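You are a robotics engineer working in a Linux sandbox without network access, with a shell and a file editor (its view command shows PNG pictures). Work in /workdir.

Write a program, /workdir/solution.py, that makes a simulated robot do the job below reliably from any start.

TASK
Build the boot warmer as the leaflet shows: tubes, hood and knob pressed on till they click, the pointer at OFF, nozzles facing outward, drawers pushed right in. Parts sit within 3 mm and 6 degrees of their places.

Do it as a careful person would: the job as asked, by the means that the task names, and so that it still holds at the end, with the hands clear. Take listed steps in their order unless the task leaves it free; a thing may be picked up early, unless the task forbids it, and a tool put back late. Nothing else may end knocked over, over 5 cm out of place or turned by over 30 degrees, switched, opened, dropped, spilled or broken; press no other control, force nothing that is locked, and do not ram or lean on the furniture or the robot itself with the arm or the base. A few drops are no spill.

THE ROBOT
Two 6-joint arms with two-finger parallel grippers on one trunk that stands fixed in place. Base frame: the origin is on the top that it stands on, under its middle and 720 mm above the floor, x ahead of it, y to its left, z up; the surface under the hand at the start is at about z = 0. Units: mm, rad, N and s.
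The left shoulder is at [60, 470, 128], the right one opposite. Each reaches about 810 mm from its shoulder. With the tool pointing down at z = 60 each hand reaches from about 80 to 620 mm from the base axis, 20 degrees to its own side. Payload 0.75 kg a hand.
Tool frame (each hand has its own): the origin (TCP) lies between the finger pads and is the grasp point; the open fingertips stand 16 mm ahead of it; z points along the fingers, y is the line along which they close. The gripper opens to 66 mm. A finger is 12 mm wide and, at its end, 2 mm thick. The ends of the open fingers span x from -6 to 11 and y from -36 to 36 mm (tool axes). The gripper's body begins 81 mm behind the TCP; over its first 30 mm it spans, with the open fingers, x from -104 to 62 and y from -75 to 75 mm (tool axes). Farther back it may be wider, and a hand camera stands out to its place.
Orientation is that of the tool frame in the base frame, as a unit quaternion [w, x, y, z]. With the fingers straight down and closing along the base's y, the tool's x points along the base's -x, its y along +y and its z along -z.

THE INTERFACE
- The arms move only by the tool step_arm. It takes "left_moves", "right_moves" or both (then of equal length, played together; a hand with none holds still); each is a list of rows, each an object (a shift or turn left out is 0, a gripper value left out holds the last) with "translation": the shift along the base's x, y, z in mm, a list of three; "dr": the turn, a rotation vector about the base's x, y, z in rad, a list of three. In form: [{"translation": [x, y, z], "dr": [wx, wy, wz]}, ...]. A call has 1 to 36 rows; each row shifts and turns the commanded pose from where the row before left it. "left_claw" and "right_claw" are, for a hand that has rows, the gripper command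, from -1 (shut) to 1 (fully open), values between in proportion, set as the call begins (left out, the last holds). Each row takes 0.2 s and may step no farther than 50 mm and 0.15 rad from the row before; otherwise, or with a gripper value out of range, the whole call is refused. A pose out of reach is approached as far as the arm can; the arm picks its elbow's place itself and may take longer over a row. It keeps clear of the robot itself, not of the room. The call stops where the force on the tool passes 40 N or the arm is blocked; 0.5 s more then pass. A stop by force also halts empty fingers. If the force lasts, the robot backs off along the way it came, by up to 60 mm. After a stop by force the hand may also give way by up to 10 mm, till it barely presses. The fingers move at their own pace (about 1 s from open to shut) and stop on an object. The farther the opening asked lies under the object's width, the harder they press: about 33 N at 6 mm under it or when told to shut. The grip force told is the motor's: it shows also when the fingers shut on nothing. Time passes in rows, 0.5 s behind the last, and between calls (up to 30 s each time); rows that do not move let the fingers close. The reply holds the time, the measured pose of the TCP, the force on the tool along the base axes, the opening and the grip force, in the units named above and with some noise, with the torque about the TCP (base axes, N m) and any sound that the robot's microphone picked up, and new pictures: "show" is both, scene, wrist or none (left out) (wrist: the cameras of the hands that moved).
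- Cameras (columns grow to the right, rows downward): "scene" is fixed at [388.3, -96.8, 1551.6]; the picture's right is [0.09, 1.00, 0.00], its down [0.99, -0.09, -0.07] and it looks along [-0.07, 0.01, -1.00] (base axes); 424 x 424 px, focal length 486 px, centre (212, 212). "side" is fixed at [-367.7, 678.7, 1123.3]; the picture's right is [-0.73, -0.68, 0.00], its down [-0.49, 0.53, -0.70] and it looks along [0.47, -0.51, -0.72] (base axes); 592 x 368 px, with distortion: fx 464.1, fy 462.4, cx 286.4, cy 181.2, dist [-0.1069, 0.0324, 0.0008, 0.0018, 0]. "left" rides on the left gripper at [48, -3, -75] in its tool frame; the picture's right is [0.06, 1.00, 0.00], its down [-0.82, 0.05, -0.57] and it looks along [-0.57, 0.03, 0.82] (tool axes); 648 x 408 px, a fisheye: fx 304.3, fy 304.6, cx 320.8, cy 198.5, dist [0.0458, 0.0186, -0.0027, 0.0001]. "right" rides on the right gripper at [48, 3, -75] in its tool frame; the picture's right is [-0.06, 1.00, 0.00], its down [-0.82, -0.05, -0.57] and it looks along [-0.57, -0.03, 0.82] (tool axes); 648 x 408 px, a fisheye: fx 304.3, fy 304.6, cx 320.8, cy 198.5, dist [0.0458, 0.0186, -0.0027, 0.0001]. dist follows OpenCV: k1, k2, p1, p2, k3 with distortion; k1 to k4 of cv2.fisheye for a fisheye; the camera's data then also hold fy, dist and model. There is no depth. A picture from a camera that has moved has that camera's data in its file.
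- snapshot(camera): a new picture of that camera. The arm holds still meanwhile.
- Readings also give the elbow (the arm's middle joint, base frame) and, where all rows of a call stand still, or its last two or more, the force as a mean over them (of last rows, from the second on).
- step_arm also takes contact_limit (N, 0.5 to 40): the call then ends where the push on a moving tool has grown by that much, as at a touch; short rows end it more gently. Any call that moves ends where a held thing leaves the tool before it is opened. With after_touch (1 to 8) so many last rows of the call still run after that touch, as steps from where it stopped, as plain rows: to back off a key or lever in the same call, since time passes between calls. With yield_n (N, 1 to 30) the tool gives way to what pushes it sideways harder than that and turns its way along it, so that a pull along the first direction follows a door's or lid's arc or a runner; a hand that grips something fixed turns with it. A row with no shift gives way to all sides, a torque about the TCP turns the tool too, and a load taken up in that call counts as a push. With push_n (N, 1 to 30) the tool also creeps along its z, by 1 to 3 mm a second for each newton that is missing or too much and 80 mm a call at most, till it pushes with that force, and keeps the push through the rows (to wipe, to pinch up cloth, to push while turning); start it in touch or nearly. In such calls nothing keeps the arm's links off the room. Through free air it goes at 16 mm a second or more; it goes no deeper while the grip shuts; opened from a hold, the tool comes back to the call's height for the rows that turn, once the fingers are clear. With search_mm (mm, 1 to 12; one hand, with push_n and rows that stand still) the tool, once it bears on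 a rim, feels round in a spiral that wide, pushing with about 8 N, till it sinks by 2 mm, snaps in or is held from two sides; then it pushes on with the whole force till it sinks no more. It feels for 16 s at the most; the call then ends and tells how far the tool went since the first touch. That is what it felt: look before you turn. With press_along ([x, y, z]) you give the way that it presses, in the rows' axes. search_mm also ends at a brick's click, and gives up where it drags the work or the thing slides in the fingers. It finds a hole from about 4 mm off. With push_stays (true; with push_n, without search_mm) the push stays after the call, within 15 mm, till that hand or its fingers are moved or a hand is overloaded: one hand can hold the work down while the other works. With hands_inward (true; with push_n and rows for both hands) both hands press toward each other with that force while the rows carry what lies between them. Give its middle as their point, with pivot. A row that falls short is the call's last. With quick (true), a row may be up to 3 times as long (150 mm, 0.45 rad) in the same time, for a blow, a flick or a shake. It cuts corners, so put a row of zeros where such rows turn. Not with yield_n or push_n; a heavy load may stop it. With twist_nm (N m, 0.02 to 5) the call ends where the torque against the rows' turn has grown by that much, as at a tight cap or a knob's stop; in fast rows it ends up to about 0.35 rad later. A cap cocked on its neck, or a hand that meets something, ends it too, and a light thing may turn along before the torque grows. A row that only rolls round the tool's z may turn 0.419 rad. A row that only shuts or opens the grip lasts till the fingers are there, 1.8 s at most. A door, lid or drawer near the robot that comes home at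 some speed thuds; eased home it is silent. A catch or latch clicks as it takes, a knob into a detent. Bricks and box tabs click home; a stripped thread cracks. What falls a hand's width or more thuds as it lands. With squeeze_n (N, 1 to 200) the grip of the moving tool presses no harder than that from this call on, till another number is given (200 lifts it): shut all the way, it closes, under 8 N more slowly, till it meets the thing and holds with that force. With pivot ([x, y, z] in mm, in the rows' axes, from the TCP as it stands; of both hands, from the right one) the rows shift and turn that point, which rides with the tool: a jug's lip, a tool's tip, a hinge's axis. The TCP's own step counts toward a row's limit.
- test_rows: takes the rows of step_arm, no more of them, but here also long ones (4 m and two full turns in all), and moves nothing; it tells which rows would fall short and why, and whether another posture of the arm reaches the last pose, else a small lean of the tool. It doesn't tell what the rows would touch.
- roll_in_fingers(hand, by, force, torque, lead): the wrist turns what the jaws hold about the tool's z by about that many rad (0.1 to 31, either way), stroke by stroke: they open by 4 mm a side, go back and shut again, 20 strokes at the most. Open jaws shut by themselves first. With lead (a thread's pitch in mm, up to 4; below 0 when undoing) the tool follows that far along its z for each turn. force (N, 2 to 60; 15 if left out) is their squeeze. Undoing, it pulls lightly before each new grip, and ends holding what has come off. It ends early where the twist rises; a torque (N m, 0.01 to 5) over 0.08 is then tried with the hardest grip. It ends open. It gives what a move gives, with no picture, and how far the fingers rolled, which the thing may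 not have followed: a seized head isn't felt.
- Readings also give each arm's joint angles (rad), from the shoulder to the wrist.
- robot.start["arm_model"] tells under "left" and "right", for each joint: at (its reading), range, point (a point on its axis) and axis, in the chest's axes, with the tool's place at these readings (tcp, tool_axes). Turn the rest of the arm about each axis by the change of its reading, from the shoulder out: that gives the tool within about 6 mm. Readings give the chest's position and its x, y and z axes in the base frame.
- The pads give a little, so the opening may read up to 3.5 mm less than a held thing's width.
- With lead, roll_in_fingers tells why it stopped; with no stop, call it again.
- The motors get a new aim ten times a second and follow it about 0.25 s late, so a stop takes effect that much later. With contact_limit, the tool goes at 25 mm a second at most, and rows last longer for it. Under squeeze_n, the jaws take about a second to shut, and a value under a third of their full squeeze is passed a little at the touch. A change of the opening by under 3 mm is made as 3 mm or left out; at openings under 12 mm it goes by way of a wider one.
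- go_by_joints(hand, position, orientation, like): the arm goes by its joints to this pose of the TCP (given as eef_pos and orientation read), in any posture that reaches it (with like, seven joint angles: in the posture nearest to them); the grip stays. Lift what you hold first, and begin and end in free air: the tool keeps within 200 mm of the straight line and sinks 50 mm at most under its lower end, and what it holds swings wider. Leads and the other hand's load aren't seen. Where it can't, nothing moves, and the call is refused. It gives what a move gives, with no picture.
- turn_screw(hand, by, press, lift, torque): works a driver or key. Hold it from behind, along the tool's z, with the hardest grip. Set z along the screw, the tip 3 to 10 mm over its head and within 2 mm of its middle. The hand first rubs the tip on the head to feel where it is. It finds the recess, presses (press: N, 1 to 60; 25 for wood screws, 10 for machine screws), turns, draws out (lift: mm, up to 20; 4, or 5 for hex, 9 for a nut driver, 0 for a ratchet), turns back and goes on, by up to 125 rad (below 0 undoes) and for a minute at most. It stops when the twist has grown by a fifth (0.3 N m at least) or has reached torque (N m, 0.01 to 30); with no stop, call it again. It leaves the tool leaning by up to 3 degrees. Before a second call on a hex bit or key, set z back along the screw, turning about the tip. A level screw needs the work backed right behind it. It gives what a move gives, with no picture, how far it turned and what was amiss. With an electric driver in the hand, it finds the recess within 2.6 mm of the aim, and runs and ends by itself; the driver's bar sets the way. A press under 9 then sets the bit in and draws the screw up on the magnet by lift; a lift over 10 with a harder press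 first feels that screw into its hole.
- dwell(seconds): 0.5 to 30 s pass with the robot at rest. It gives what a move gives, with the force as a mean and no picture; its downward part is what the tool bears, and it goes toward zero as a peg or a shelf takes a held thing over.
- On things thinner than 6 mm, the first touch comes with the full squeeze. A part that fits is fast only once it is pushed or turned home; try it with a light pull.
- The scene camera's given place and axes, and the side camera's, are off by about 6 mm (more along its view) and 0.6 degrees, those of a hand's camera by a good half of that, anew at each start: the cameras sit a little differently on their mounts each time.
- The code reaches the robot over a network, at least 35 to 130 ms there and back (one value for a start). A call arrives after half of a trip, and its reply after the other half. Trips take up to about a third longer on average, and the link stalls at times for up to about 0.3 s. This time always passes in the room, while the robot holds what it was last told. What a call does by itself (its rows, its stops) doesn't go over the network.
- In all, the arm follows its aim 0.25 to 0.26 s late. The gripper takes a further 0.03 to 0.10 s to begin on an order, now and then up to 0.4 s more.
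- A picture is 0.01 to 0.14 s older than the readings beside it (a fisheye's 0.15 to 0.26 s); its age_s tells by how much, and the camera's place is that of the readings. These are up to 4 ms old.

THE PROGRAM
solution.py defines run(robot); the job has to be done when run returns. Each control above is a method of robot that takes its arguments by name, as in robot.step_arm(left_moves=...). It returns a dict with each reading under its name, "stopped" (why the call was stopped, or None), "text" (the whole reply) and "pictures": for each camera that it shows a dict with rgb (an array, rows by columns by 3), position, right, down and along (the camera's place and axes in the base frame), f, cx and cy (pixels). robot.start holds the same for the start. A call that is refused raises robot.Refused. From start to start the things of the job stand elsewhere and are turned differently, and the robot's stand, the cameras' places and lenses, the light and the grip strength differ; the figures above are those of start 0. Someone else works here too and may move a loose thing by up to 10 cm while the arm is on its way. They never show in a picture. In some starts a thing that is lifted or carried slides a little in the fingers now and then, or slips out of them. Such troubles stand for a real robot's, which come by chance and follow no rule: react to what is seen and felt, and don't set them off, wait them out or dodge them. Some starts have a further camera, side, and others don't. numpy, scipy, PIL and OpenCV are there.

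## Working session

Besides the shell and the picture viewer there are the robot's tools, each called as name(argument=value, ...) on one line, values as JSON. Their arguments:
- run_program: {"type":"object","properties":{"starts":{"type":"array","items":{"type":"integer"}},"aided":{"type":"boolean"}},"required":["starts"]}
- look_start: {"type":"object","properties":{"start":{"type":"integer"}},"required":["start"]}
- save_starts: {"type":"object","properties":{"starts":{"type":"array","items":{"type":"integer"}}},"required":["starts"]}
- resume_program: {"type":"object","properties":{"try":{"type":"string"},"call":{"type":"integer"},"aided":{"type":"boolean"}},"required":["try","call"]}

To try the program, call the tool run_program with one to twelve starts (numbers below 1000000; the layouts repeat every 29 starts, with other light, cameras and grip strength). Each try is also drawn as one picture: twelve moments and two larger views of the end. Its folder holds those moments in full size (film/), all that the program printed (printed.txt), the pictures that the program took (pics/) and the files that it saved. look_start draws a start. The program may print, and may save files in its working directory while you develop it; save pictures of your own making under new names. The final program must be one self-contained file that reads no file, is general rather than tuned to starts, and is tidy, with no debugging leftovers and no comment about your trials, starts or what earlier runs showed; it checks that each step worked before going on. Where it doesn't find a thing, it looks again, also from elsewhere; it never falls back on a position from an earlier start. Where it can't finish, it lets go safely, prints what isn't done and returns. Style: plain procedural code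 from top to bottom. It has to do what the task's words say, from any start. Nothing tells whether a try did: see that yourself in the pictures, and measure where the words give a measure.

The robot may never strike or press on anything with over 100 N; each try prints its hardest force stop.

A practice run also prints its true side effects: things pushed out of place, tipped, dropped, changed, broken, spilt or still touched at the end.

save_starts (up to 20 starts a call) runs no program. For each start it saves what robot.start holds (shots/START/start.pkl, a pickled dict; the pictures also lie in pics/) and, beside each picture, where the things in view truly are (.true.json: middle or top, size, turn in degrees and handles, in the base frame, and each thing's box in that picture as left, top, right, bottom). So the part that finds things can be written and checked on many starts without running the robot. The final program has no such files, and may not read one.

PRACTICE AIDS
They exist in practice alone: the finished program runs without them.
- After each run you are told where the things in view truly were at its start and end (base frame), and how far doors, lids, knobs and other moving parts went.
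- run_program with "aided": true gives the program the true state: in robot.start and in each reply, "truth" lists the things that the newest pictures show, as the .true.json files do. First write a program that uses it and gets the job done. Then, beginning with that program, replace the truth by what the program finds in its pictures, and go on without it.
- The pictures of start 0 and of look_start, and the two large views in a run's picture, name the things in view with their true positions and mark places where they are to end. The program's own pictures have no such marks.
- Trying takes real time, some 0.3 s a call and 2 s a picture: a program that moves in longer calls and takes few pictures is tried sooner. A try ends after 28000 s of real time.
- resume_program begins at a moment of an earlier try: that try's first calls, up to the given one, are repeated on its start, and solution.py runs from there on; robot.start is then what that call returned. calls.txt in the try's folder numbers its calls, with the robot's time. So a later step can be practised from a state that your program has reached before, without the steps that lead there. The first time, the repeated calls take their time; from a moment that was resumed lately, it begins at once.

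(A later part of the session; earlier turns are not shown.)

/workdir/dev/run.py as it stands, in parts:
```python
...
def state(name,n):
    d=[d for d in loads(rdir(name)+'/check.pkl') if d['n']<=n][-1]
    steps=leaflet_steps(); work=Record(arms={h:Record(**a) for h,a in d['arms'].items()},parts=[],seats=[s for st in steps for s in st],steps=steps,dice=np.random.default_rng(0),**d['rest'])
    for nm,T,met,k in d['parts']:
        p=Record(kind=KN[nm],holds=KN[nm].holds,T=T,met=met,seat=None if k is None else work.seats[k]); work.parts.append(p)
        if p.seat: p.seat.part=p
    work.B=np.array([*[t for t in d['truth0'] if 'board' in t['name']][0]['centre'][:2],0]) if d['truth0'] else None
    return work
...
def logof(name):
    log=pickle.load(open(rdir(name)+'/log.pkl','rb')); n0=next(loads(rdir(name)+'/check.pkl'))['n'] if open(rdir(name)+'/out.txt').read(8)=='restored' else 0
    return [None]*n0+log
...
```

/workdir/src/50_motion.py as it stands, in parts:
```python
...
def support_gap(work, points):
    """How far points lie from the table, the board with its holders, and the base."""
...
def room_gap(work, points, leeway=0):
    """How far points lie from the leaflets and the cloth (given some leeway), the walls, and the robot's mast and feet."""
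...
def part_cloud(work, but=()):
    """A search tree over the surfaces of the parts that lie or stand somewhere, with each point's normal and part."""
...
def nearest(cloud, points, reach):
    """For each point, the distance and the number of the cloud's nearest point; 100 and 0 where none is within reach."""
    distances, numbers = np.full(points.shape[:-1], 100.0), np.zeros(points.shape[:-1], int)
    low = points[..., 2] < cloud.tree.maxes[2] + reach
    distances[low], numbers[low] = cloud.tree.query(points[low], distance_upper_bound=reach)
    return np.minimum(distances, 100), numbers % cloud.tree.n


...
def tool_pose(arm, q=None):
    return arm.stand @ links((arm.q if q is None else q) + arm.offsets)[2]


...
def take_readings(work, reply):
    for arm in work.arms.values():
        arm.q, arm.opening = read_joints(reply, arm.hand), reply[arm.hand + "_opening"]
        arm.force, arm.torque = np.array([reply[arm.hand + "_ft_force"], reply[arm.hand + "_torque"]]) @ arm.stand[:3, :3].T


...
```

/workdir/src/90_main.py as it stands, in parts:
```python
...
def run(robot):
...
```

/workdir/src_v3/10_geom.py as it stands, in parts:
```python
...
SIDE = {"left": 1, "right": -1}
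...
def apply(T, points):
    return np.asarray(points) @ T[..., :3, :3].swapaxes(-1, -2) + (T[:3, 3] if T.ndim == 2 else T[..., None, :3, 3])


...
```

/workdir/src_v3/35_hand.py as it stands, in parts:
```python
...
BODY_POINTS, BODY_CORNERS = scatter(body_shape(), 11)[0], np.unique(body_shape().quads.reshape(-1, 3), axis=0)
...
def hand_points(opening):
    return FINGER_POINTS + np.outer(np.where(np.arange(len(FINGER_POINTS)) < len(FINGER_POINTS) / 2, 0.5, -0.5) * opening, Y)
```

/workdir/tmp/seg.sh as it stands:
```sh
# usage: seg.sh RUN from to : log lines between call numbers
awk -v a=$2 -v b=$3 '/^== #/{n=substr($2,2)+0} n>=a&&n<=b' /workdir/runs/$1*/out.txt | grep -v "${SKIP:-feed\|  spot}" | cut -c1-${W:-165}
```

run_program(starts=[51,52,53,54,55,56,57,45,46,39,42], aided=true)

```text
start 51: the program ran to its end; ended at 1322 s after 664 calls; force stops 0; side effects: none; picture: runs/023_start51/film.png
truly, at the start (base frame, mm): orange nozzle middle [518.0, 129.0, 21.0], turned -29.0 degrees; orange nozzle middle [439.0, -240.0, 49.0], turned 0.0 degrees; orange nozzle middle [439.0, 270.0, 49.0], turned 0.0 degrees; orange nozzle middle [480.0, -270.0, 21.0], turned -49.0 degrees; white filter cartridge middle [323.0, 228.0, 31.0], turned -22.0 degrees; blue drip drawer middle [179.0, 98.0, 19.0], turned 115.0 degrees; white filter cartridge middle [327.0, -371.0, 31.0], turned -72.0 degrees; blue drip drawer middle [332.0, -248.0, 22.0], turned -83.0 degrees; long air tube middle [501.0, 324.0, 22.0], turned -4.0 degrees; long air tube middle [450.0, -410.0, 89.0], turned -90.0 degrees; short air tube middle [402.0, 300.0, 27.0], turned -76.0 degrees; short air tube middle [319.0, -537.0, 18.0], turned 56.0 degrees; grey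 filter hood middle [244.0, 301.0, 25.0], turned 175.0 degrees; red timer knob middle [261.0, -389.0, 18.0], turned -37.0 degrees; boot warmer base middle [345.0, -25.0, 49.0], turned -90.0 degrees; beige work board middle [345.0, -25.0, 14.0], turned -90.0 degrees
truly, at the end (base frame, mm): orange nozzle middle [387.0, 86.0, 241.0], turned 90.0 degrees; orange nozzle middle [301.0, -135.0, 181.0], turned -92.0 degrees; orange nozzle middle [302.0, 86.0, 181.0], turned 90.0 degrees; orange nozzle middle [388.0, -135.0, 241.0], turned -90.0 degrees; white filter cartridge middle [386.0, -25.0, 81.0], turned -90.0 degrees; blue drip drawer middle [346.0, 84.0, 29.0], turned 90.0 degrees; white filter cartridge middle [348.0, -25.0, 81.0], turned 90.0 degrees; blue drip drawer middle [345.0, -134.0, 29.0], turned -90.0 degrees; long air tube middle [388.0, 70.0, 141.0], turned 61.0 degrees; long air tube middle [388.0, -120.0, 141.0], turned -60.0 degrees; short air tube middle [302.0, -120.0, 111.0], turned -158.0 degrees; short air tube middle [302.0, 70.0, 111.0], turned -107.0 degrees; grey filter hood middle [367.0, -25.0, 95.0], turned 90.0 degrees; red timer knob middle [299.0, -25.0, 88.0], turned -91.0 degrees; leaflet middle [619.0, -410.0, 133.0], turned -90.0 degrees; leaflet middle [619.0, 361.0, 133.0], turned -90.0 degrees
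short tube: something is in the way; trying again
nozzle: there is no way to move the nozzle; trying again

start 52: the program ran to its end; ended at 1164 s after 611 calls; force stops 0; side effects: none; picture: runs/023_start52/film.png
truly, at the start (base frame, mm): orange nozzle middle [441.0, 181.0, 49.0], turned -171.0 degrees; orange nozzle middle [439.0, -240.0, 49.0], turned 0.0 degrees; orange nozzle middle [514.0, 250.0, 21.0], turned 42.0 degrees; orange nozzle middle [442.0, -352.0, 24.0], turned 160.0 degrees; white filter cartridge middle [254.0, 416.0, 27.0], turned 82.0 degrees; blue drip drawer middle [237.0, 171.0, 22.0], turned 13.0 degrees; white filter cartridge middle [375.0, -342.0, 31.0], turned -142.0 degrees; blue drip drawer middle [206.0, -259.0, 22.0], turned 74.0 degrees; long air tube middle [456.0, 402.0, 24.0], turned -164.0 degrees; long air tube middle [504.0, -410.0, 17.0], turned -1.0 degrees; short air tube middle [327.0, 361.0, 27.0], turned 170.0 degrees; short air tube middle [310.0, -565.0, 18.0], turned -106.0 degrees; grey filter hood middle [205.0, 285.0, 25.0], turned 71.0 degrees; red timer knob middle [260.0, -393.0, 18.0], turned 2.0 degrees; boot warmer base middle [345.0, -25.0, 49.0], turned -90.0 degrees; beige work board middle [345.0, -25.0, 14.0], turned -90.0 degrees
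truly, at the end (base frame, mm): orange nozzle middle [304.0, 85.0, 181.0], turned 88.0 degrees; orange nozzle middle [302.0, -137.0, 181.0], turned -93.0 degrees; orange nozzle middle [388.0, 85.0, 241.0], turned 91.0 degrees; orange nozzle middle [390.0, -137.0, 241.0], turned -90.0 degrees; blue drip drawer middle [347.0, 83.0, 29.0], turned 90.0 degrees; white filter cartridge middle [349.0, -26.0, 81.0], turned -90.0 degrees; blue drip drawer middle [345.0, -135.0, 29.0], turned -90.0 degrees; long air tube middle [389.0, 69.0, 141.0], turned 43.0 degrees; long air tube middle [389.0, -121.0, 141.0], turned -26.0 degrees; short air tube middle [303.0, 69.0, 111.0], turned 75.0 degrees; short air tube middle [303.0, -121.0, 111.0], turned -126.0 degrees; grey filter hood middle [368.0, -26.0, 95.0], turned -90.0 degrees; red timer knob middle [300.0, -26.0, 88.0], turned -90.0 degrees; leaflet middle [619.0, 360.0, 133.0], turned -90.0 degrees; leaflet middle [621.0, -410.0, 133.0], turned -90.0 degrees
long tube: there is no way to move the long tube; trying again

start 53: the program ran to its end; ended at 1347 s after 679 calls; force stops 0; side effects: none; picture: runs/023_start53/film.png
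truly, at the start (base frame, mm): orange nozzle middle [442.0, 135.0, 27.0], turned -52.0 degrees; orange nozzle middle [445.0, -187.0, 24.0], turned -32.0 degrees; orange nozzle middle [439.0, 270.0, 49.0], turned 0.0 degrees; orange nozzle middle [484.0, -354.0, 21.0], turned 78.0 degrees; white filter cartridge middle [376.0, 281.0, 31.0], turned -74.0 degrees; blue drip drawer middle [187.0, 172.0, 20.0], turned 74.0 degrees; white filter cartridge middle [266.0, -336.0, 31.0], turned -22.0 degrees; blue drip drawer middle [245.0, -239.0, 22.0], turned -90.0 degrees; long air tube middle [338.0, 415.0, 23.0], turned 142.0 degrees; long air tube middle [417.0, -456.0, 23.0], turned -168.0 degrees; short air tube middle [296.0, 416.0, 22.0], turned 136.0 degrees; short air tube middle [291.0, -477.0, 23.0], turned -20.0 degrees; grey filter hood middle [189.0, 374.0, 21.0], turned 174.0 degrees; red timer knob middle [192.0, -393.0, 15.0], turned 31.0 degrees; boot warmer base middle [345.0, -25.0, 49.0], turned -90.0 degrees; beige work board middle [345.0, -25.0, 14.0], turned -90.0 degrees
truly, at the end (base frame, mm): orange nozzle middle [388.0, -136.0, 241.0], turned -90.0 degrees; orange nozzle middle [303.0, -136.0, 181.0], turned -89.0 degrees; orange nozzle middle [303.0, 85.0, 181.0], turned 90.0 degrees; orange nozzle middle [388.0, 85.0, 241.0], turned 91.0 degrees; white filter cartridge middle [386.0, -26.0, 81.0], turned -90.0 degrees; blue drip drawer middle [346.0, 84.0, 29.0], turned 90.0 degrees; white filter cartridge middle [349.0, -25.0, 81.0], turned -90.0 degrees; blue drip drawer middle [346.0, -134.0, 29.0], turned -90.0 degrees; long air tube middle [388.0, 70.0, 141.0], turned -167.0 degrees; long air tube middle [388.0, -120.0, 141.0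], turned 31.0 degrees; short air tube middle [302.0, 70.0, 111.0], turned -88.0 degrees; short air tube middle [302.0, -120.0, 111.0], turned 165.0 degrees; grey filter hood middle [367.0, -25.0, 95.0], turned 89.0 degrees; red timer knob middle [299.0, -25.0, 88.0], turned -90.0 degrees; leaflet middle [619.0, -410.0, 133.0], turned -90.0 degrees; leaflet middle [619.0, 360.0, 133.0], turned -90.0 degrees
knob: it is not where it was; trying again
long tube: it is not where it was; trying again
nozzle: there is no way to move the nozzle; trying again

start 54: the program ran to its end; ended at 1301 s after 633 calls; force stops 0; side effects: none; picture: runs/023_start54/film.png
truly, at the start (base frame, mm): orange nozzle middle [448.0, 201.0, 24.0], turned -5.0 degrees; orange nozzle middle [439.0, -190.0, 49.0], turned 0.0 degrees; orange nozzle middle [408.0, 290.0, 27.0], turned 46.0 degrees; orange nozzle middle [492.0, -310.0, 21.0], turned -114.0 degrees; white filter cartridge middle [333.0, 325.0, 31.0], turned -98.0 degrees; blue drip drawer middle [249.0, 221.0, 22.0], turned 150.0 degrees; white filter cartridge middle [385.0, -413.0, 27.0], turned -90.0 degrees; blue drip drawer middle [211.0, -208.0, 22.0], turned -135.0 degrees; long air tube middle [487.0, 278.0, 25.0], turned -159.0 degrees; long air tube middle [424.0, -496.0, 17.0], turned -10.0 degrees; short air tube middle [375.0, 410.0, 59.0], turned -90.0 degrees; short air tube middle [284.0, -402.0, 24.0], turned -18.0 degrees; grey filter hood middle [258.0, 409.0, 25.0], turned 30.0 degrees; red timer knob middle [162.0, -327.0, 9.0], turned 62.0 degrees; boot warmer base middle [345.0, 25.0, 49.0], turned -90.0 degrees; beige work board middle [345.0, 25.0, 14.0], turned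 -90.0 degrees
truly, at the end (base frame, mm): orange nozzle middle [388.0, -86.0, 241.0], turned -89.0 degrees; orange nozzle middle [303.0, -86.0, 181.0], turned -89.0 degrees; orange nozzle middle [302.0, 136.0, 181.0], turned 86.0 degrees; orange nozzle middle [389.0, 136.0, 241.0], turned 90.0 degrees; white filter cartridge middle [348.0, 25.0, 81.0], turned 90.0 degrees; blue drip drawer middle [345.0, 134.0, 29.0], turned 90.0 degrees; white filter cartridge middle [386.0, 25.0, 81.0], turned -89.0 degrees; blue drip drawer middle [346.0, -84.0, 29.0], turned -90.0 degrees; long air tube middle [388.0, 120.0, 141.0], turned 151.0 degrees; long air tube middle [388.0, -70.0, 141.0], turned -120.0 degrees; short air tube middle [302.0, 120.0, 111.0], turned -28.0 degrees; short air tube middle [302.0, -70.0, 111.0], turned 179.0 degrees; grey filter hood middle [367.0, 25.0, 95.0], turned -90.0 degrees; red timer knob middle [299.0, 25.0, 88.0], turned -90.0 degrees; leaflet middle [613.0, -345.0, 133.0], turned -91.0 degrees; leaflet middle [619.0, 410.0, 133.0], turned -90.0 degrees

start 55: the program ran to its end; ended at 1323 s after 663 calls; force stops 0; side effects: none; picture: runs/023_start55/film.png
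truly, at the start (base frame, mm): orange nozzle middle [484.0, 169.0, 22.0], turned -31.0 degrees; orange nozzle middle [439.0, -240.0, 49.0], turned 0.0 degrees; orange nozzle middle [439.0, 270.0, 49.0], turned 0.0 degrees; orange nozzle middle [439.0, -320.0, 49.0], turned 0.0 degrees; white filter cartridge middle [306.0, 439.0, 10.0], turned 38.0 degrees; blue drip drawer middle [188.0, 211.0, 20.0], turned -104.0 degrees; white filter cartridge middle [162.0, -324.0, 22.0], turned 113.0 degrees; blue drip drawer middle [245.0, -239.0, 22.0], turned -90.0 degrees; long air tube middle [423.0, 393.0, 87.0], turned 28.0 degrees; long air tube middle [398.0, -569.0, 18.0], turned -106.0 degrees; short air tube middle [382.0, 318.0, 27.0], turned -99.0 degrees; short air tube middle [302.0, -457.0, 23.0], turned -178.0 degrees; grey filter hood middle [241.0, 382.0, 25.0], turned -136.0 degrees; red timer knob middle [282.0, -379.0, 18.0], turned -108.0 degrees; boot warmer base middle [345.0, -25.0, 49.0], turned -90.0 degrees; beige work board middle [345.0, -25.0, 14.0], turned -90.0 degrees
truly, at the end (base frame, mm): orange nozzle middle [387.0, 87.0, 241.0], turned 91.0 degrees; orange nozzle middle [302.0, -135.0, 181.0], turned -90.0 degrees; orange nozzle middle [302.0, 86.0, 181.0], turned 90.0 degrees; orange nozzle middle [387.0, -136.0, 241.0], turned -91.0 degrees; blue drip drawer middle [346.0, 84.0, 29.0], turned 90.0 degrees; white filter cartridge middle [348.0, -24.0, 81.0], turned -90.0 degrees; blue drip drawer middle [345.0, -134.0, 29.0], turned -90.0 degrees; long air tube middle [388.0, 70.0, 141.0], turned -172.0 degrees; long air tube middle [388.0, -120.0, 141.0], turned -147.0 degrees; short air tube middle [302.0, -120.0, 111.0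], turned 180.0 degrees; short air tube middle [302.0, 70.0, 111.0], turned 168.0 degrees; grey filter hood middle [367.0, -25.0, 95.0], turned 90.0 degrees; red timer knob middle [299.0, -25.0, 88.0], turned -90.0 degrees; leaflet middle [619.0, 360.0, 133.0], turned -90.0 degrees; leaflet middle [619.0, -410.0, 133.0], turned -90.0 degrees
drawer: it is not where it was; trying again
drawer: it has slipped too far in the fingers; trying again

start 56: the program ran to its end; ended at 1497 s after 747 calls; force stops 0; side effects: none; picture: runs/023_start56/film.png
truly, at the start (base frame, mm): orange nozzle middle [354.0, 194.0, 24.0], turned -152.0 degrees; orange nozzle middle [398.0, -82.0, 26.0], turned 73.0 degrees; orange nozzle middle [452.0, 263.0, 21.0], turned -144.0 degrees; orange nozzle middle [432.0, -222.0, 30.0], turned 116.0 degrees; white filter cartridge middle [235.0, 373.0, 31.0], turned -29.0 degrees; blue drip drawer middle [154.0, 213.0, 22.0], turned 8.0 degrees; white filter cartridge middle [314.0, -221.0, 31.0], turned -73.0 degrees; blue drip drawer middle [142.0, -169.0, 21.0], turned 76.0 degrees; long air tube middle [400.0, 410.0, 89.0], turned -90.0 degrees; long air tube middle [428.0, -388.0, 24.0], turned 150.0 degrees; short air tube middle [321.0, 458.0, 22.0], turned -15.0 degrees; short air tube middle [289.0, -354.0, 27.0], turned 13.0 degrees; grey filter hood middle [232.0, 440.0, 25.0], turned 93.0 degrees; red timer knob middle [169.0, -286.0, 18.0], turned -50.0 degrees; boot warmer base middle [295.0, 25.0, 49.0], turned -90.0 degrees; beige work board middle [295.0, 25.0, 14.0], turned -90.0 degrees
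truly, at the end (base frame, mm): orange nozzle middle [336.0, 137.0, 241.0], turned 91.0 degrees; orange nozzle middle [251.0, 136.0, 181.0], turned 90.0 degrees; orange nozzle middle [337.0, -85.0, 241.0], turned -90.0 degrees; orange nozzle middle [251.0, -85.0, 181.0], turned -90.0 degrees; white filter cartridge middle [297.0, 25.0, 81.0], turned -90.0 degrees; blue drip drawer middle [295.0, 135.0, 29.0], turned 90.0 degrees; white filter cartridge middle [335.0, 25.0, 81.0], turned -90.0 degrees; blue drip drawer middle [295.0, -84.0, 29.0], turned -90.0 degrees; long air tube middle [337.0, 121.0, 141.0], turned -87.0 degrees; long air tube middle [337.0, -69.0, 141.0], turned -150.0 degrees; short air tube middle [251.0, 121.0, 111.0], turned 143.0 degrees; short air tube middle [251.0, -69.0, 111.0], turned -176.0 degrees; grey filter hood middle [316.0, 26.0, 95.0], turned -90.0 degrees; red timer knob middle [248.0, 26.0, 88.0], turned -91.0 degrees; leaflet middle [569.0, -360.0, 133.0], turned -90.0 degrees; leaflet middle [573.0, 410.0, 133.0], turned -89.0 degrees
nozzle: stopped in row 4 (left hand): the held thing left the tool; the commanded pose is now the measured one; trying again

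start 57: the program ran to its end; ended at 1432 s after 767 calls; force stops 0; side effects: none; picture: runs/023_start57/film.png
truly, at the start (base frame, mm): orange nozzle middle [439.0, 190.0, 49.0], turned 0.0 degrees; orange nozzle middle [444.0, -200.0, 24.0], turned 106.0 degrees; orange nozzle middle [476.0, 240.0, 22.0], turned 67.0 degrees; orange nozzle middle [500.0, -290.0, 20.0], turned 134.0 degrees; white filter cartridge middle [292.0, 434.0, 10.0], turned -141.0 degrees; blue drip drawer middle [254.0, 187.0, 22.0], turned -41.0 degrees; white filter cartridge middle [158.0, -315.0, 10.0], turned -72.0 degrees; blue drip drawer middle [329.0, -236.0, 22.0], turned -161.0 degrees; long air tube middle [450.0, 360.0, 89.0], turned -90.0 degrees; long air tube middle [450.0, -410.0, 89.0], turned -90.0 degrees; short air tube middle [356.0, 302.0, 27.0], turned 5.0 degrees; short air tube middle [386.0, -529.0, 18.0], turned 88.0 degrees; grey filter hood middle [231.0, 411.0, 22.0], turned -179.0 degrees; red timer knob middle [254.0, -336.0, 18.0], turned 134.0 degrees; boot warmer base middle [345.0, -25.0, 49.0], turned -90.0 degrees; beige work board middle [345.0, -25.0, 14.0], turned -90.0 degrees
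truly, at the end (base frame, mm): orange nozzle middle [302.0, 85.0, 181.0], turned 91.0 degrees; orange nozzle middle [388.0, -136.0, 241.0], turned -90.0 degrees; orange nozzle middle [387.0, 85.0, 241.0], turned 91.0 degrees; orange nozzle middle [302.0, -136.0, 181.0], turned -90.0 degrees; white filter cartridge middle [386.0, -25.0, 81.0], turned 90.0 degrees; blue drip drawer middle [346.0, 84.0, 29.0], turned 90.0 degrees; white filter cartridge middle [348.0, -25.0, 81.0], turned 90.0 degrees; blue drip drawer middle [346.0, -134.0, 29.0], turned -90.0 degrees; long air tube middle [388.0, 70.0, 141.0], turned -51.0 degrees; long air tube middle [388.0, -120.0, 141.0], turned -51.0 degrees; short air tube middle [302.0, 70.0, 111.0], turned 76.0 degrees; short air tube middle [302.0, -120.0, 111.0], turned 42.0 degrees; grey filter hood middle [367.0, -25.0, 95.0], turned -90.0 degrees; red timer knob middle [299.0, -25.0, 88.0], turned -90.0 degrees; leaflet middle [619.0, -410.0, 133.0], turned -90.0 degrees; leaflet middle [619.0, 360.0, 133.0], turned -90.0 degrees
hood: it is not where it was; trying again

start 45: the program ran to its end; ended at 1293 s after 690 calls; force stops 0; side effects: none; picture: runs/023_start45/film.png
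truly, at the start (base frame, mm): orange nozzle middle [503.0, 147.0, 21.0], turned -132.0 degrees; orange nozzle middle [486.0, -229.0, 20.0], turned -94.0 degrees; orange nozzle middle [439.0, 270.0, 49.0], turned 0.0 degrees; orange nozzle middle [485.0, -359.0, 21.0], turned 19.0 degrees; white filter cartridge middle [526.0, 84.0, 10.0], turned 33.0 degrees; blue drip drawer middle [220.0, 205.0, 22.0], turned -114.0 degrees; white filter cartridge middle [238.0, -422.0, 31.0], turned 166.0 degrees; blue drip drawer middle [254.0, -238.0, 22.0], turned -172.0 degrees; long air tube middle [396.0, 494.0, 17.0], turned -4.0 degrees; long air tube middle [450.0, -410.0, 89.0], turned -90.0 degrees; short air tube middle [323.0, 336.0, 27.0], turned -38.0 degrees; short air tube middle [343.0, -487.0, 18.0], turned -123.0 degrees; grey filter hood middle [196.0, 338.0, 24.0], turned -41.0 degrees; red timer knob middle [156.0, -343.0, 9.0], turned 106.0 degrees; boot warmer base middle [345.0, -25.0, 49.0], turned -90.0 degrees; beige work board middle [345.0, -25.0, 14.0], turned -90.0 degrees
truly, at the end (base frame, mm): orange nozzle middle [302.0, -137.0, 181.0], turned -93.0 degrees; orange nozzle middle [388.0, -136.0, 241.0], turned -90.0 degrees; orange nozzle middle [301.0, 85.0, 181.0], turned 91.0 degrees; orange nozzle middle [387.0, 86.0, 241.0], turned 90.0 degrees; blue drip drawer middle [345.0, 84.0, 29.0], turned 90.0 degrees; white filter cartridge middle [347.0, -26.0, 81.0], turned -90.0 degrees; blue drip drawer middle [346.0, -134.0, 29.0], turned -90.0 degrees; long air tube middle [387.0, 70.0, 141.0], turned -134.0 degrees; long air tube middle [388.0, -120.0, 141.0], turned -56.0 degrees; short air tube middle [301.0, 69.0, 111.0],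 turned 157.0 degrees; short air tube middle [302.0, -121.0, 111.0], turned 169.0 degrees; grey filter hood middle [367.0, -25.0, 95.0], turned -90.0 degrees; red timer knob middle [299.0, -26.0, 88.0], turned -90.0 degrees; leaflet middle [619.0, 360.0, 133.0], turned -90.0 degrees; leaflet middle [619.0, -410.0, 133.0], turned -90.0 degrees
nozzle: something is in the way; trying again

start 46: the program ran to its end; ended at 1262 s after 658 calls; force stops 0; side effects: none; picture: runs/023_start46/film.png
truly, at the start (base frame, mm): orange nozzle middle [389.0, 240.0, 49.0], turned 0.0 degrees; orange nozzle middle [322.0, -183.0, 24.0], turned 39.0 degrees; orange nozzle middle [436.0, 306.0, 21.0], turned 13.0 degrees; orange nozzle middle [406.0, -278.0, 26.0], turned -85.0 degrees; white filter cartridge middle [134.0, 341.0, 27.0], turned 154.0 degrees; blue drip drawer middle [190.0, 263.0, 22.0], turned 127.0 degrees; white filter cartridge middle [88.0, -330.0, 22.0], turned -39.0 degrees; blue drip drawer middle [140.0, -150.0, 21.0], turned -154.0 degrees; long air tube middle [400.0, 410.0, 89.0], turned -90.0 degrees; long air tube middle [400.0, -360.0, 89.0], turned -90.0 degrees; short air tube middle [309.0, 461.0, 23.0], turned 103.0 degrees; short air tube middle [272.0, -365.0, 27.0], turned 23.0 degrees; grey filter hood middle [231.0, 435.0, 25.0], turned 160.0 degrees; red timer knob middle [229.0, -297.0, 18.0], turned 61.0 degrees; boot warmer base middle [295.0, 25.0, 49.0], turned -90.0 degrees; beige work board middle [295.0, 25.0, 14.0], turned -90.0 degrees
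truly, at the end (base frame, mm): orange nozzle middle [253.0, 136.0, 181.0], turned 90.0 degrees; orange nozzle middle [252.0, -86.0, 181.0], turned -89.0 degrees; orange nozzle middle [338.0, -86.0, 241.0], turned -89.0 degrees; orange nozzle middle [338.0, 137.0, 241.0], turned 91.0 degrees; white filter cartridge middle [336.0, 25.0, 81.0], turned 90.0 degrees; blue drip drawer middle [296.0, 134.0, 29.0], turned 90.0 degrees; white filter cartridge middle [298.0, 25.0, 81.0], turned 90.0 degrees; blue drip drawer middle [296.0, -84.0, 29.0], turned -90.0 degrees; long air tube middle [338.0, 120.0, 141.0], turned -172.0 degrees; long air tube middle [338.0, -70.0, 141.0], turned -90.0 degrees; short air tube middle [252.0, 120.0, 111.0], turned 67.0 degrees; short air tube middle [252.0, -70.0, 111.0], turned 172.0 degrees; grey filter hood middle [317.0, 25.0, 95.0], turned 90.0 degrees; red timer knob middle [249.0, 25.0, 88.0], turned -89.0 degrees; leaflet middle [569.0, -360.0, 133.0], turned -90.0 degrees; leaflet middle [569.0, 410.0, 133.0], turned -90.0 degrees
nozzle: stopped in row 8 (right hand): the held thing left the tool; the commanded pose is now the measured one; trying again

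start 39: the program ran to its end; ended at 1757 s after 887 calls; force stops 0; side effects: none; picture: runs/023_start39/film.png
truly, at the start (base frame, mm): orange nozzle middle [511.0, 224.0, 21.0], turned 45.0 degrees; orange nozzle middle [450.0, -284.0, 26.0], turned 36.0 degrees; orange nozzle middle [439.0, 270.0, 49.0], turned 0.0 degrees; orange nozzle middle [419.0, -338.0, 33.0], turned 161.0 degrees; white filter cartridge middle [340.0, 240.0, 31.0], turned 64.0 degrees; blue drip drawer middle [163.0, 180.0, 18.0], turned 124.0 degrees; white filter cartridge middle [174.0, -277.0, 22.0], turned 25.0 degrees; blue drip drawer middle [305.0, -237.0, 22.0], turned -175.0 degrees; long air tube middle [357.0, 310.0, 26.0], turned -151.0 degrees; long air tube middle [408.0, -429.0, 26.0], turned -163.0 degrees; short air tube middle [290.0, 350.0, 27.0], turned -156.0 degrees; short air tube middle [332.0, -454.0, 23.0], turned -24.0 degrees; grey filter hood middle [202.0, 390.0, 22.0], turned 164.0 degrees; red timer knob middle [204.0, -391.0, 18.0], turned 142.0 degrees; boot warmer base middle [345.0, -25.0, 49.0], turned -90.0 degrees; beige work board middle [345.0, -25.0, 14.0], turned -90.0 degrees
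truly, at the end (base frame, mm): orange nozzle middle [389.0, -138.0, 241.0], turned -91.0 degrees; orange nozzle middle [391.0, 84.0, 241.0], turned 86.0 degrees; orange nozzle middle [303.0, 83.0, 181.0], turned 90.0 degrees; orange nozzle middle [304.0, -137.0, 181.0], turned -90.0 degrees; white filter cartridge middle [349.0, -27.0, 81.0], turned 89.0 degrees; blue drip drawer middle [347.0, 82.0, 29.0], turned 90.0 degrees; white filter cartridge middle [387.0, -27.0, 81.0], turned 90.0 degrees; blue drip drawer middle [347.0, -136.0, 29.0], turned -90.0 degrees; long air tube middle [389.0, -122.0, 141.0], turned -19.0 degrees; long air tube middle [390.0, 68.0, 141.0], turned -155.0 degrees; short air tube middle [304.0, 68.0, 111.0], turned 150.0 degrees; short air tube middle [303.0, -122.0, 111.0], turned 167.0 degrees; grey filter hood middle [368.0, -27.0, 95.0], turned 90.0 degrees; red timer knob middle [300.0, -27.0, 88.0], turned -90.0 degrees; leaflet middle [614.0, -391.0, 133.0], turned -91.0 degrees; leaflet middle [623.0, 359.0, 133.0], turned -89.0 degrees
long tube: it does not go in; trying again
nozzle: it is not where it was; trying again

start 42: the program ran to its end; ended at 1366 s after 704 calls; force stops 0; side effects: none; picture: runs/023_start42/film.png
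truly, at the start (base frame, mm): orange nozzle middle [439.0, 190.0, 49.0], turned 0.0 degrees; orange nozzle middle [505.0, -123.0, 17.0], turned 142.0 degrees; orange nozzle middle [446.0, 290.0, 24.0], turned -152.0 degrees; orange nozzle middle [500.0, -311.0, 20.0], turned 134.0 degrees; white filter cartridge middle [278.0, 226.0, 31.0], turned 99.0 degrees; blue drip drawer middle [201.0, 108.0, 22.0], turned -75.0 degrees; white filter cartridge middle [350.0, -284.0, 31.0], turned -179.0 degrees; blue drip drawer middle [219.0, -217.0, 22.0], turned -163.0 degrees; long air tube middle [400.0, 396.0, 24.0], turned 175.0 degrees; long air tube middle [458.0, -463.0, 22.0], turned -70.0 degrees; short air tube middle [334.0, 350.0, 27.0], turned 171.0 degrees; short air tube middle [311.0, -462.0, 24.0], turned -156.0 degrees; grey filter hood middle [185.0, 321.0, 22.0], turned 5.0 degrees; red timer knob middle [240.0, -370.0, 18.0], turned -125.0 degrees; boot warmer base middle [345.0, -25.0, 49.0], turned -90.0 degrees; beige work board middle [345.0, -25.0, 14.0], turned -90.0 degrees
truly, at the end (base frame, mm): orange nozzle middle [303.0, 86.0, 181.0], turned 90.0 degrees; orange nozzle middle [388.0, -135.0, 241.0], turned -90.0 degrees; orange nozzle middle [387.0, 86.0, 241.0], turned 91.0 degrees; orange nozzle middle [301.0, -136.0, 181.0], turned -91.0 degrees; white filter cartridge middle [386.0, -25.0, 81.0], turned 89.0 degrees; blue drip drawer middle [346.0, -134.0, 29.0], turned -90.0 degrees; white filter cartridge middle [348.0, -25.0, 81.0], turned 90.0 degrees; blue drip drawer middle [345.0, 84.0, 29.0], turned 90.0 degrees; long air tube middle [388.0, 70.0, 141.0], turned 77.0 degrees; long air tube middle [388.0, -120.0, 141.0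], turned 178.0 degrees; short air tube middle [302.0, -120.0, 111.0], turned 116.0 degrees; short air tube middle [302.0, 70.0, 111.0], turned 0.0 degrees; grey filter hood middle [367.0, -25.0, 95.0], turned -90.0 degrees; red timer knob middle [299.0, -25.0, 88.0], turned -90.0 degrees; leaflet middle [619.0, -410.0, 133.0], turned -90.0 degrees; leaflet middle [619.0, 360.0, 133.0], turned -90.0 degrees
long tube: something is in the way; trying again
nozzle: something is in the way; trying again
```

```bash
cd /workdir; for r in 51 45 42 39; do echo "--- $r"; grep -B9 -A3 "in the way\|not go in" runs/023_start$r/out.txt | grep -v "support\|feed" | cut -c1-150; done
```

```text
--- 51
      eased [ 1.2 -0.6  1.4] [-1.4  1.5 -1.7] [ 1.  1. -0.]
   left 0.74 err[-0.8 -0.2  0.6] yaw 31/31 tilt 1/0
== #435 t=848 short tube left cost 2.2 grip 59 from [ 57.1 325.5  27.4] to seat [-42.9 -95.5  79. ]
   seen 0.72 [ 0.3  0.7  0.3  0.2 -0.  -0. ] err[0.4 0.5 0.4] yaw 98/-76 tilt 92/92
   seen 0.66 [-0.7 -0.2 -0.   0.1  0.2  0.1] err[0.4 0.7 0.4] yaw 98/-76 tilt 92/92
!! TROUBLE #441 something is in the way
   again nozzle 0.61 1122 [ 0.1  0.2 -0.4]
--- 45
   held 0.65 354 [-0.5 -0.  -0.  -0.1  0.1  0.2] open 25.3 err[-0.7  0.4 -0.2] yaw -165/-165 tilt 114/114
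   mouth [0. 0.] [0.4 0.3 5.7] [-0.8  0.8 -2.7]
   left 0.56 err[-0.1  0.4  0.4] yaw -164/-164 tilt 115/115
== #614 t=1080 nozzle right cost 3.6 grip 180 from [-187.1 -113.6   21.4] to seat [-44.  -96.1 159. ]
   seen 0.43 [ 1.   1.3 -0.4  0.2 -1.   0.1] err[ 0.1 -0.6  0.5] yaw -164/-164 tilt 116/115
   seen 0.38 [-1.9 -0.6  0.6  0.1 -0.5 -0.1] err[ 0.3 -1.   0.4] yaw -165/-164 tilt 114/115
!! TROUBLE #624 something is in the way
   again nozzle 0.66 1608 [ 0.2  0.8 -0.5]
--- 42
      press 12 [1.9 1.4 2.5] [-0.7  1.3 13.3] [-0.8  0.4  0.1]
      press 18 [2.  1.6 2.7] [ 1.7 -0.4 17.5] [-1.2  0.  -0.2]
   #359 None ['heard: snap']
      press 24 [1.7 1.9 1.7] [-1.4 -0.7 23.5] [-1.   0.3 -0.2]
      eased [1.9 1.8 1.5] [ 0.7 -2.7  0.1] [ 1. -0.  1.]
== #364 t=694 long tube right cost 1.3 grip 42 from [ 113.2 -438.    22.2] to seat [ 42.7 -95.4  79. ]
   seen 0.62 [-0.1  0.   0.  -0.1  0.1 -0.7] err[ 0.1  0.  -0.5] yaw -78/-70 tilt 94/94
   seen 0.60 [-0.8 -0.3  0.2  0.3  0.4 -0.1] err[ 0.4  0.5 -0.6] yaw -79/-70 tilt 94/94
!! TROUBLE #370 something is in the way
   again long tube 0.70 2208 [-0.2 -0.7  0.4]
--
   held 0.76 409 [-0.1 -2.7 -0.4  1.2 -0.   1. ] open 30.8 err[-1.1 -0.4  0.2] yaw -43/-44 tilt 113/113
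   held 0.74 401 [ 1.5 -0.5  0.4 -0.1 -0.   0.2] open 30.8 err[-0.5  0.4  0.4] yaw -46/-46 tilt 115/115
   mouth [0. 0.] [-0.1  0.5  4.4] [ 0.1  1.3 -2. ]
   left 0.65 err[-0.6  0.7  0.2] yaw -46/-46 tilt 115/115
== #647 t=1200 nozzle right cost 3.6 grip 722 from [-189.6 -113.3   21.2] to seat [ 43.1 -94.4 219. ]
   seen 0.65 [ 0.3  0.8  0.3  0.5 -0.6  0.1] err[-0.2  0.1  0.3] yaw -45/-46 tilt 115/115
   seen 0.53 [-0.1  0.2 -0.1  0.1 -0.3  0.1] err[-0.  -0.2  0.4] yaw -45/-46 tilt 114/115
!! TROUBLE #652 something is in the way
   again nozzle 0.68 2217 [-0.1  0.9 -0.5]
--- 39
      press 12 [ 0.5 -1.3  7.8] [ 0.3 -1.1 10.2] [-1.  -0.9 -0.5]
      press 18 [ 0.4 -1.4  7.5] [ 0.8 -2.4 19.1] [-0.8 -1.1 -0.7]
      press 24 [-0.  -1.4  7.3] [ 1.5 -4.  22.5] [-0.7 -1.1 -0.7]
      press 29 [-1.1 -1.3  6.7] [-2.1  6.4 27.9] [-0.6 -1.  -0.9]
      press 33 [-3.3 -0.   4.7] [-4.5  7.7 30.3] [-0.2 -0.3 -0.7]
      eased [-13.6   7.9   1.3] [ 0.5  0.7 -2.5] [ 1. -1.  1.]
!! TROUBLE #537 it does not go in
   held 0.68 256 [  0.5 -12.   -0.1  -7.2   0.2  -5.9] open 29.9 err[1.  2.5 0.1] yaw 75/89 tilt 14/13
   held 0.64 300 [ 0.   0.8 -0.1  0.2 -0.1 -0.8] open 29.9 err[1.3 3.3 0.7] yaw 75/88 tilt 0/1
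```

```bash
cd /workdir && export OMP_NUM_THREADS=1 OPENBLAS_NUM_THREADS=1 && cat > tmp/c1.py <<'EOF'
exec(open('/workdir/dev/run.py').read())
name,a,b=sys.argv[1],int(sys.argv[2]),int(sys.argv[3]); log=logof(name); w=state(name,a)
for n in range(a,b+1):
    nm,k,r=log[n-1]; hs=[h for h in SIDE if h+'_moves' in k]
    if not hs: continue
    h=hs[0]; arm=w.arms[h]; take_readings(w,r); T=tool_pose(arm); F=apply(T,hand_points(arm.opening)); B=apply(T,BODY_POINTS); cl=part_cloud(w); d,i=nearest(cl,F,20)
    print(n,h[0],len(k[h+'_moves']),np.sum([m.get('translation',[0,0,0]) for m in k[h+'_moves']],0),'|',T[:3,3],T[:3,2],'F',arm.force,'o',arm.opening,'sup %.1f/%.0f room %.0f part %.1f'%(support_gap(w,F).min(),support_gap(w,B).min(),room_gap(w,np.vstack([F,B])).min(),d.min()),getattr(getattr(cl.owners[i[d.argmin()]],'kind',None),'name','')[:2])
EOF
python3 tmp/c1.py 023_start51 438 442; python3 tmp/c1.py 023_start45 618 625;  python3 tmp/c1.py 023_start42 367 371; python3 tmp/c1.py 023_start42 650 653; grep -n "==" runs/023_start39/out.txt | cut -c1-130 | sed -n 8,16p
```

```text
438 l 3 [ -6.2  -6.2 -13.1] | [ 69.6 340.1  55.3] [-0.4 -0.4 -0.8] F [ 1.  -0.5  0.8] o 44.8 sup 20.6/72 room 19 part 12.3 sh
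439 l 2 [ -6.9  -8.2 -14.8] | [ 63.6 333.1  41.2] [-0.4 -0.4 -0.8] F [0.1 0.  1.6] o 44.8 sup 10.1/57 room 16 part 6.9 sh
440 l 1 [ -4.9  -5.4 -10.8] | [ 60.6 329.6  32.9] [-0.4 -0.4 -0.8] F [1.  3.4 8.8] o 44.8 sup 1.9/47 room 13 part 6.2 sh
441 l 1 [-1.2 -1.4 -1.8] | [ 60.6 329.6  32.8] [-0.4 -0.4 -0.8] F [ 0.   4.4 14. ] o 44.8 sup 1.8/47 room 13 part 6.2 sh
442 l 1 [ 2.7 -0.3  5.3] | [ 60.6 329.5  32.8] [-0.4 -0.4 -0.8] F [0.6 3.1 8.9] o 44.8 sup 1.7/48 room 13 part 6.4 sh
618 r 2 [  3.8   9.6 -18.3] | [-162.6 -134.6   53.6] [-0.2  0.7 -0.7] F [0.3 0.4 1.8] o 41.4 sup 24.1/53 room 145 part 12.6 no
619 r 3 [-3.2 14.7 -7.9] | [-169.6 -124.7   41.7] [-0.2  0.7 -0.7] F [-2.4 -2.5  1.8] o 41.4 sup 13.8/42 room 145 part 4.2 no
620 r 2 [ -1.9  14.1 -11.3] | [-170.4 -110.5   29.4] [-0.2  0.6 -0.7] F [ 0.3 -2.6  0.4] o 41.4 sup 4.6/25 room 146 part 2.0 no
621 r 1 [-1.6 -2.4  3.9] | [-170.2 -109.3   30.6] [-0.2  0.6 -0.7] F [ 1.   1.8 -2.1] o 41.4 sup 5.5/25 room 145 part 3.8 no
622 r 1 [-0.2 -1.8  1. ] | [-170.4 -109.7   31.8] [-0.2  0.6 -0.7] F [ 0.3  2.3 -1.3] o 41.4 sup 6.5/25 room 145 part 4.4 no
623 r 1 [ -1.5   9.3 -13.5] | [-172.4 -105.4   23. ] [-0.2  0.6 -0.7] F [-1.5 -8.6  8.8] o 41.0 sup 1.2/22 room 141 part 1.3 no
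624 r 1 [-0.1  2.1 -0.4] | [-171.  -103.7   22.9] [-0.2  0.6 -0.7] F [ -2.  -10.3  10. ] o 40.9 sup 0.7/20 room 141 part 1.7 no
625 r 1 [ 0.2 -1.1  2.2] | [-171.1 -103.5   22.8] [-0.2  0.6 -0.8] F [-3.1 -5.5  7.1] o 40.9 sup 0.7/20 room 141 part 1.7 no
367 r 1 [  7.8   7.3 -12.1] | [  64.  -477.    63.2] [ 0.3  0.4 -0.9] F [ 1.  -0.6  2.5] o 51.5 sup 41.5/92 room 24 part 100.0 
368 r 3 [  5.3   6.6 -12.8] | [  69.7 -469.7   49. ] [ 0.3  0.4 -0.9] F [ 1.2 -1.   0.7] o 51.5 sup 27.3/77 room 31 part 13.0 lo
369 r 1 [  5.6   7.5 -15.3] | [  75.2 -463.3   34.7] [ 0.3  0.4 -0.9] F [ 0.9 -1.   1.5] o 51.5 sup 13.2/63 room 38 part 9.5 lo
370 r 1 [ 7.4  3.6 -7.9] | [  77.5 -458.7   23.6] [ 0.3  0.4 -0.9] F [-11.1   0.1  11.2] o 52.6 sup 1.9/52 room 43 part 10.5 lo
371 r 1 [-1.8 -0.2  1.5] | [  79.4 -459.3   24. ] [ 0.3  0.4 -0.9] F [ 1.1 -0.9  0.3] o 54.2 sup 2.4/52 room 43 part 12.0 lo
650 r 3 [-1.4 13.6 -7.8] | [-186.6 -148.6   41.2] [-0.3  0.7 -0.7] F [-0.7 -2.5  1.1] o 50.7 sup 19.2/37 room 120 part 9.0 no
651 r 2 [ -3.8  12.5 -11.8] | [-190.4 -136.3   30.1] [-0.3  0.7 -0.7] F [-1.2 -2.8  1. ] o 50.7 sup 9.0/29 room 124 part 11.4 no
652 r 1 [-3.1  8.3 -8.4] | [-191.6 -128.6   23.3] [-0.3  0.7 -0.7] F [ -3.5 -14.5  13.7] o 49.5 sup 2.4/25 room 127 part 8.7 no
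653 r 1 [-0.6 -1.2  2. ] | [-191.6 -128.5   23.3] [-0.3  0.7 -0.7] F [ -2.7 -11.3  11.2] o 49.5 sup 2.3/25 room 127 part 8.7 no
213:== #323 t=777 knob right cost 0.5 grip 103 from [-140.9 -366.4   18.4] to seat [-46.1  -0.2  79.5]
236:== #357 t=826 long tube right cost 1.2 grip 42 from [  64.1 -403.6   26. ] to seat [43.7 93.4 79. ]
271:== #414 t=918 long tube left cost 4.0 grip 86 from [ 11.  336.   26.9] to seat [ 44.  -96.7  79. ]
365:== #564 t=1137 long tube left cost 0.8 grip 101 from [106.7 385.9  89.3] to seat [ 44.1 -96.8  79. ]
387:== #602 t=1193 short tube right cost 1.2 grip 44 from [ -12.4 -429.2   23.4] to seat [-42.7 -96.6  79. ]
408:== #638 t=1257 short tube left cost 1.2 grip 60 from [-55.  375.7  27.2] to seat [-42.6  93.3  79. ]
428:== #673 t=1329 nozzle left cost 0.0 grip 4 from [ 93.3 294.7  49.3] to seat [-43.   93.1 159. ]
450:== #710 t=1382 nozzle right cost 1.0 grip 280 from [  74.  -313.7   33.7] to seat [-42.2 -96.7 159. ]
458:== #720 t=1425 nozzle right cost 1.9 grip 286 from [ 105.6 -261.6   26.9] to seat [ 44.4  93.1 219. ]
```

```bash
cd /workdir && SKIP="  spot\|feed [0-9-]*.[0-9] lag -\?[0-3]\." sh tmp/seg.sh 023_start39 414 414 | cut -c1-140 | head -70
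```

```text
== #414 t=918 long tube left cost 4.0 grip 86 from [ 11.  336.   26.9] to seat [ 44.  -96.7  79. ]
   seen 0.66 [ 0.   0.3  0.3  1.5 -2.8 -0.5] err[-0.5  0.2  0.4] yaw -141/-151 tilt 91/91
   seen 0.62 [-0.   0.2  0.1  0.6  0.3  0.3] err[0.1 0.5 0.7] yaw -139/-151 tilt 91/91
   at [ 0.2  0.1 -0.3  0.3  0.3  0.9] [-2.9  1.5 -0.5]
   shut 30.3 31 [-0.7  0.4  0.5]
   held 0.61 254 [-0.   0.2 -0.1  1.2  0.4 -0.6] open 30.3 err[0.3 0.1 2.4] yaw -142/-151 tilt 91/91
   held 0.86 436 [-0.  -0.3 -0.1  1.6  0.1  0.1] open 30.3 err[-2.1  1.3 -2. ] yaw 151/160 tilt 1/2
   support 0.00 0 [0. 0. 0. 0. 0. 0.] 2
   held 0.82 418 [ 0.   0.  -0.   0.4 -0.   0.1] open 30.3 err[-2.3  2.  -1.8] yaw 150/160 tilt 1/1
   support 0.00 0 [0. 0. 0. 0. 0. 0.] 2
   mouth [0. 0.] [ 0.1  0.  21.8] [ 2.3 -8.3 -0.7]
      feed 11.8 lag 5.7 [ 0.5 -1.1 17.6] [ 1.6 -2.1  1.3]
      feed 6.8 lag 6.7 [-0.1  0.5 13.6] [ 0.3 -2.1  6. ]
   #441 None ['the left tool went since the first touch: [-0.7, 1.0, -1.8]']
      felt [ 0.3 -0.2 -2. ] [-2.  -0.6 12.5] [-1.4 -1.6 -3.5]
      feed 7.6 lag 4.0 [-1.3  1.7 11.6] [-3.4  8.1  2.9]
      feed 2.6 lag 9.4 [-0.2 -1.1 12. ] [-1.1  3.4  3.5]
      feed -2.4 lag 14.3 [ 0.1 -2.  11.9] [ 0.6 -0.6  8.9]
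      press 12 [-1.6 -2.9 11.8] [-0.3 -0.4 12.7] [-1.2 -1.  -0.2]
      press 18 [-1.7 -2.9 11.5] [-0.4  1.6 16.7] [-1.4 -0.7 -0.1]
      press 24 [-1.1 -3.  10.8] [-1.6  2.7 22.4] [-1.4 -0.4 -0.1]
      press 29 [-1.7 -2.6 10. ] [ 0.2  2.5 28.5] [-1.2 -0.3 -0.1]
      press 33 [-2.6 -1.9  8.9] [-2.   2.4 31.1] [-1.3  0.1  0.2]
      eased [-5.6  2.5  8.9] [ 1.2 -4.1  1. ] [-1. -1. -1.]
   held 0.81 365 [ 0.4 -5.7 -0.7 -0.2  0.  -0.4] open 29.9 err[-2.4  1.5 -5.7] yaw 150/164 tilt 5/5
   support 0.00 0 [0. 0. 0. 0. 0. 0.] 2
   mouth [-1.5  0. ] [-0.  -0.  20.2] [-0.2 -1.2  1.8]
      feed 5.2 lag 4.8 [ 1.  -1.   9.9] [-0.4 -1.1  5.7]
      feed 0.2 lag 9.7 [ 2.1 -2.3  9.9] [-0.4 -1.8 11.9]
      press 12 [ 2.  -2.4  9.8] [0.1 2.1 7.9] [-0.8 -1.  -0.4]
      press 18 [ 1.5 -2.7  9.3] [ 0.5 -0.1 18.5] [-1.  -0.8 -0.4]
      press 24 [ 1.4 -2.9  9. ] [ 0.5 -2.3 25.2] [-0.9 -0.8 -0.5]
      press 29 [ 0.5 -2.7  8.7] [-0.6  1.5 25.4] [-0.9 -0.7 -0.3]
      press 33 [-0.3 -2.3  7.4] [-2.6  4.  30.8] [-0.9 -0.3 -0.2]
      eased [-1.6 -3.4  9.2] [ 1.3 -3.1 -0.9] [ 0. -0.  1.]
   held 0.79 368 [-0.2 -1.8  0.3 -0.1  0.  -0. ] open 29.9 err[-2.7  1.8 -7.2] yaw 150/164 tilt 2/2
   support 0.00 0 [0. 0. 0. 0. 0. 0.] 2
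   mouth [1.5 0. ] [ 0.3  0.2 20.4] [-2.8  6.7 -1.1]
      feed 0.3 lag 8.2 [ 2.7 -3.5  8.5] [ 1.1 -4.2  7.4]
      press 12 [ 2.7 -3.9  8.4] [ 1.2 -2.1 10. ] [-1.  -0.9 -0.3]
      press 18 [ 2.5 -4.   8.2] [ 2.4 -4.2 13.9] [-1.  -0.8 -0.4]
      press 24 [ 2.2 -4.2  7.9] [ 1.  -2.6 22.9] [-1.1 -0.7 -0.5]
      press 29 [ 2.  -4.6  7.6] [ 1.1 -2.3 29.3] [-1.2 -0.6 -0.4]
      press 33 [ 1.7 -4.9  7.4] [-0.6  3.9 30.8] [-1.4 -0.5 -0.4]
      eased [ 0.7 -2.9  8.5] [ 1.2 -1.3  0.9] [ 1. -1.  1.]
   held 0.80 383 [-0.2 -0.8  0.2  0.1 -0.  -0.1] open 29.9 err[-2.7  2.  -7.6] yaw 150/164 tilt 1/0
   support 0.00 0 [0. 0. 0. 0. 0. 0.] 2
   mouth [ 0.  -1.5] [ 0.4 -1.4 21.1] [ 1.9 -4.9 -0.9]
      feed 16.1 lag -4.8 [-1.5  0.4 11.4] [ 1.6 -5.7  0.2]
      feed 1.1 lag 5.4 [-0.9  0.6  6.5] [-2.2  0.7  3.6]
      feed -13.9 lag 7.6 [-0.  -0.3 -6.3] [-1.7  1.2  7. ]
      eased [ 0.3 -0.3 -5.7] [ 0.1 -0.7 -1. ] [ 2. -0.  1.]
   held 0.82 391 [-0.1  2.   0.2  0.1 -0.  -0. ] open 29.9 err[-3.2  2.1 -7.4] yaw 150/164 tilt 2/2
   support 0.00 0 [0. 0. 0. 0. 0. 0.] 2
   mouth [0.  1.5] [ 0.3  0.1 20.9] [ 2.4 -8.3 -1.2]
      feed 0.9 lag 7.2 [-0.6 -0.7  8.1] [-1.2 -0.7  1.2]
      feed -4.1 lag 12.3 [ 0.9 -0.9  8.1] [ 0.2 -1.3  3.6]
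      press 12 [ 0.5 -1.3  7.8] [ 0.3 -1.1 10.2] [-1.  -0.9 -0.5]
      press 18 [ 0.4 -1.4  7.5] [ 0.8 -2.4 19.1] [-0.8 -1.1 -0.7]
      press 24 [-0.  -1.4  7.3] [ 1.5 -4.  22.5] [-0.7 -1.1 -0.7]
      press 29 [-1.1 -1.3  6.7] [-2.1  6.4 27.9] [-0.6 -1.  -0.9]
      press 33 [-3.3 -0.   4.7] [-4.5  7.7 30.3] [-0.2 -0.3 -0.7]
      feed -0.3 lag 5.8 [-3.3  1.9  5.4] [ 2.  -8.8  3.4]
      feed -5.3 lag 10.6 [-4.2  3.3  5.2] [ 1.2 -2.   4.6]
      feed -10.3 lag 11.9 [-7.5  4.3  1.6] [-1.4  4.3  1.4]
      eased [-13.6   7.9   1.3] [ 0.5  0.7 -2.5] [ 1. -1.  1.]
!! TROUBLE #537 it does not go in
   held 0.68 256 [  0.5 -12.   -0.1  -7.2   0.2  -5.9] open 29.9 err[1.  2.5 0.1] yaw 75/89 tilt 14/13
   support 0.73 438 [ 0.1 -0.  -0.3  1.6 -0.1  0.2] 2
   held 0.64 300 [ 0.   0.8 -0.1  0.2 -0.1 -0.8] open 29.9 err[1.3 3.3 0.7] yaw 75/88 tilt 0/1
```

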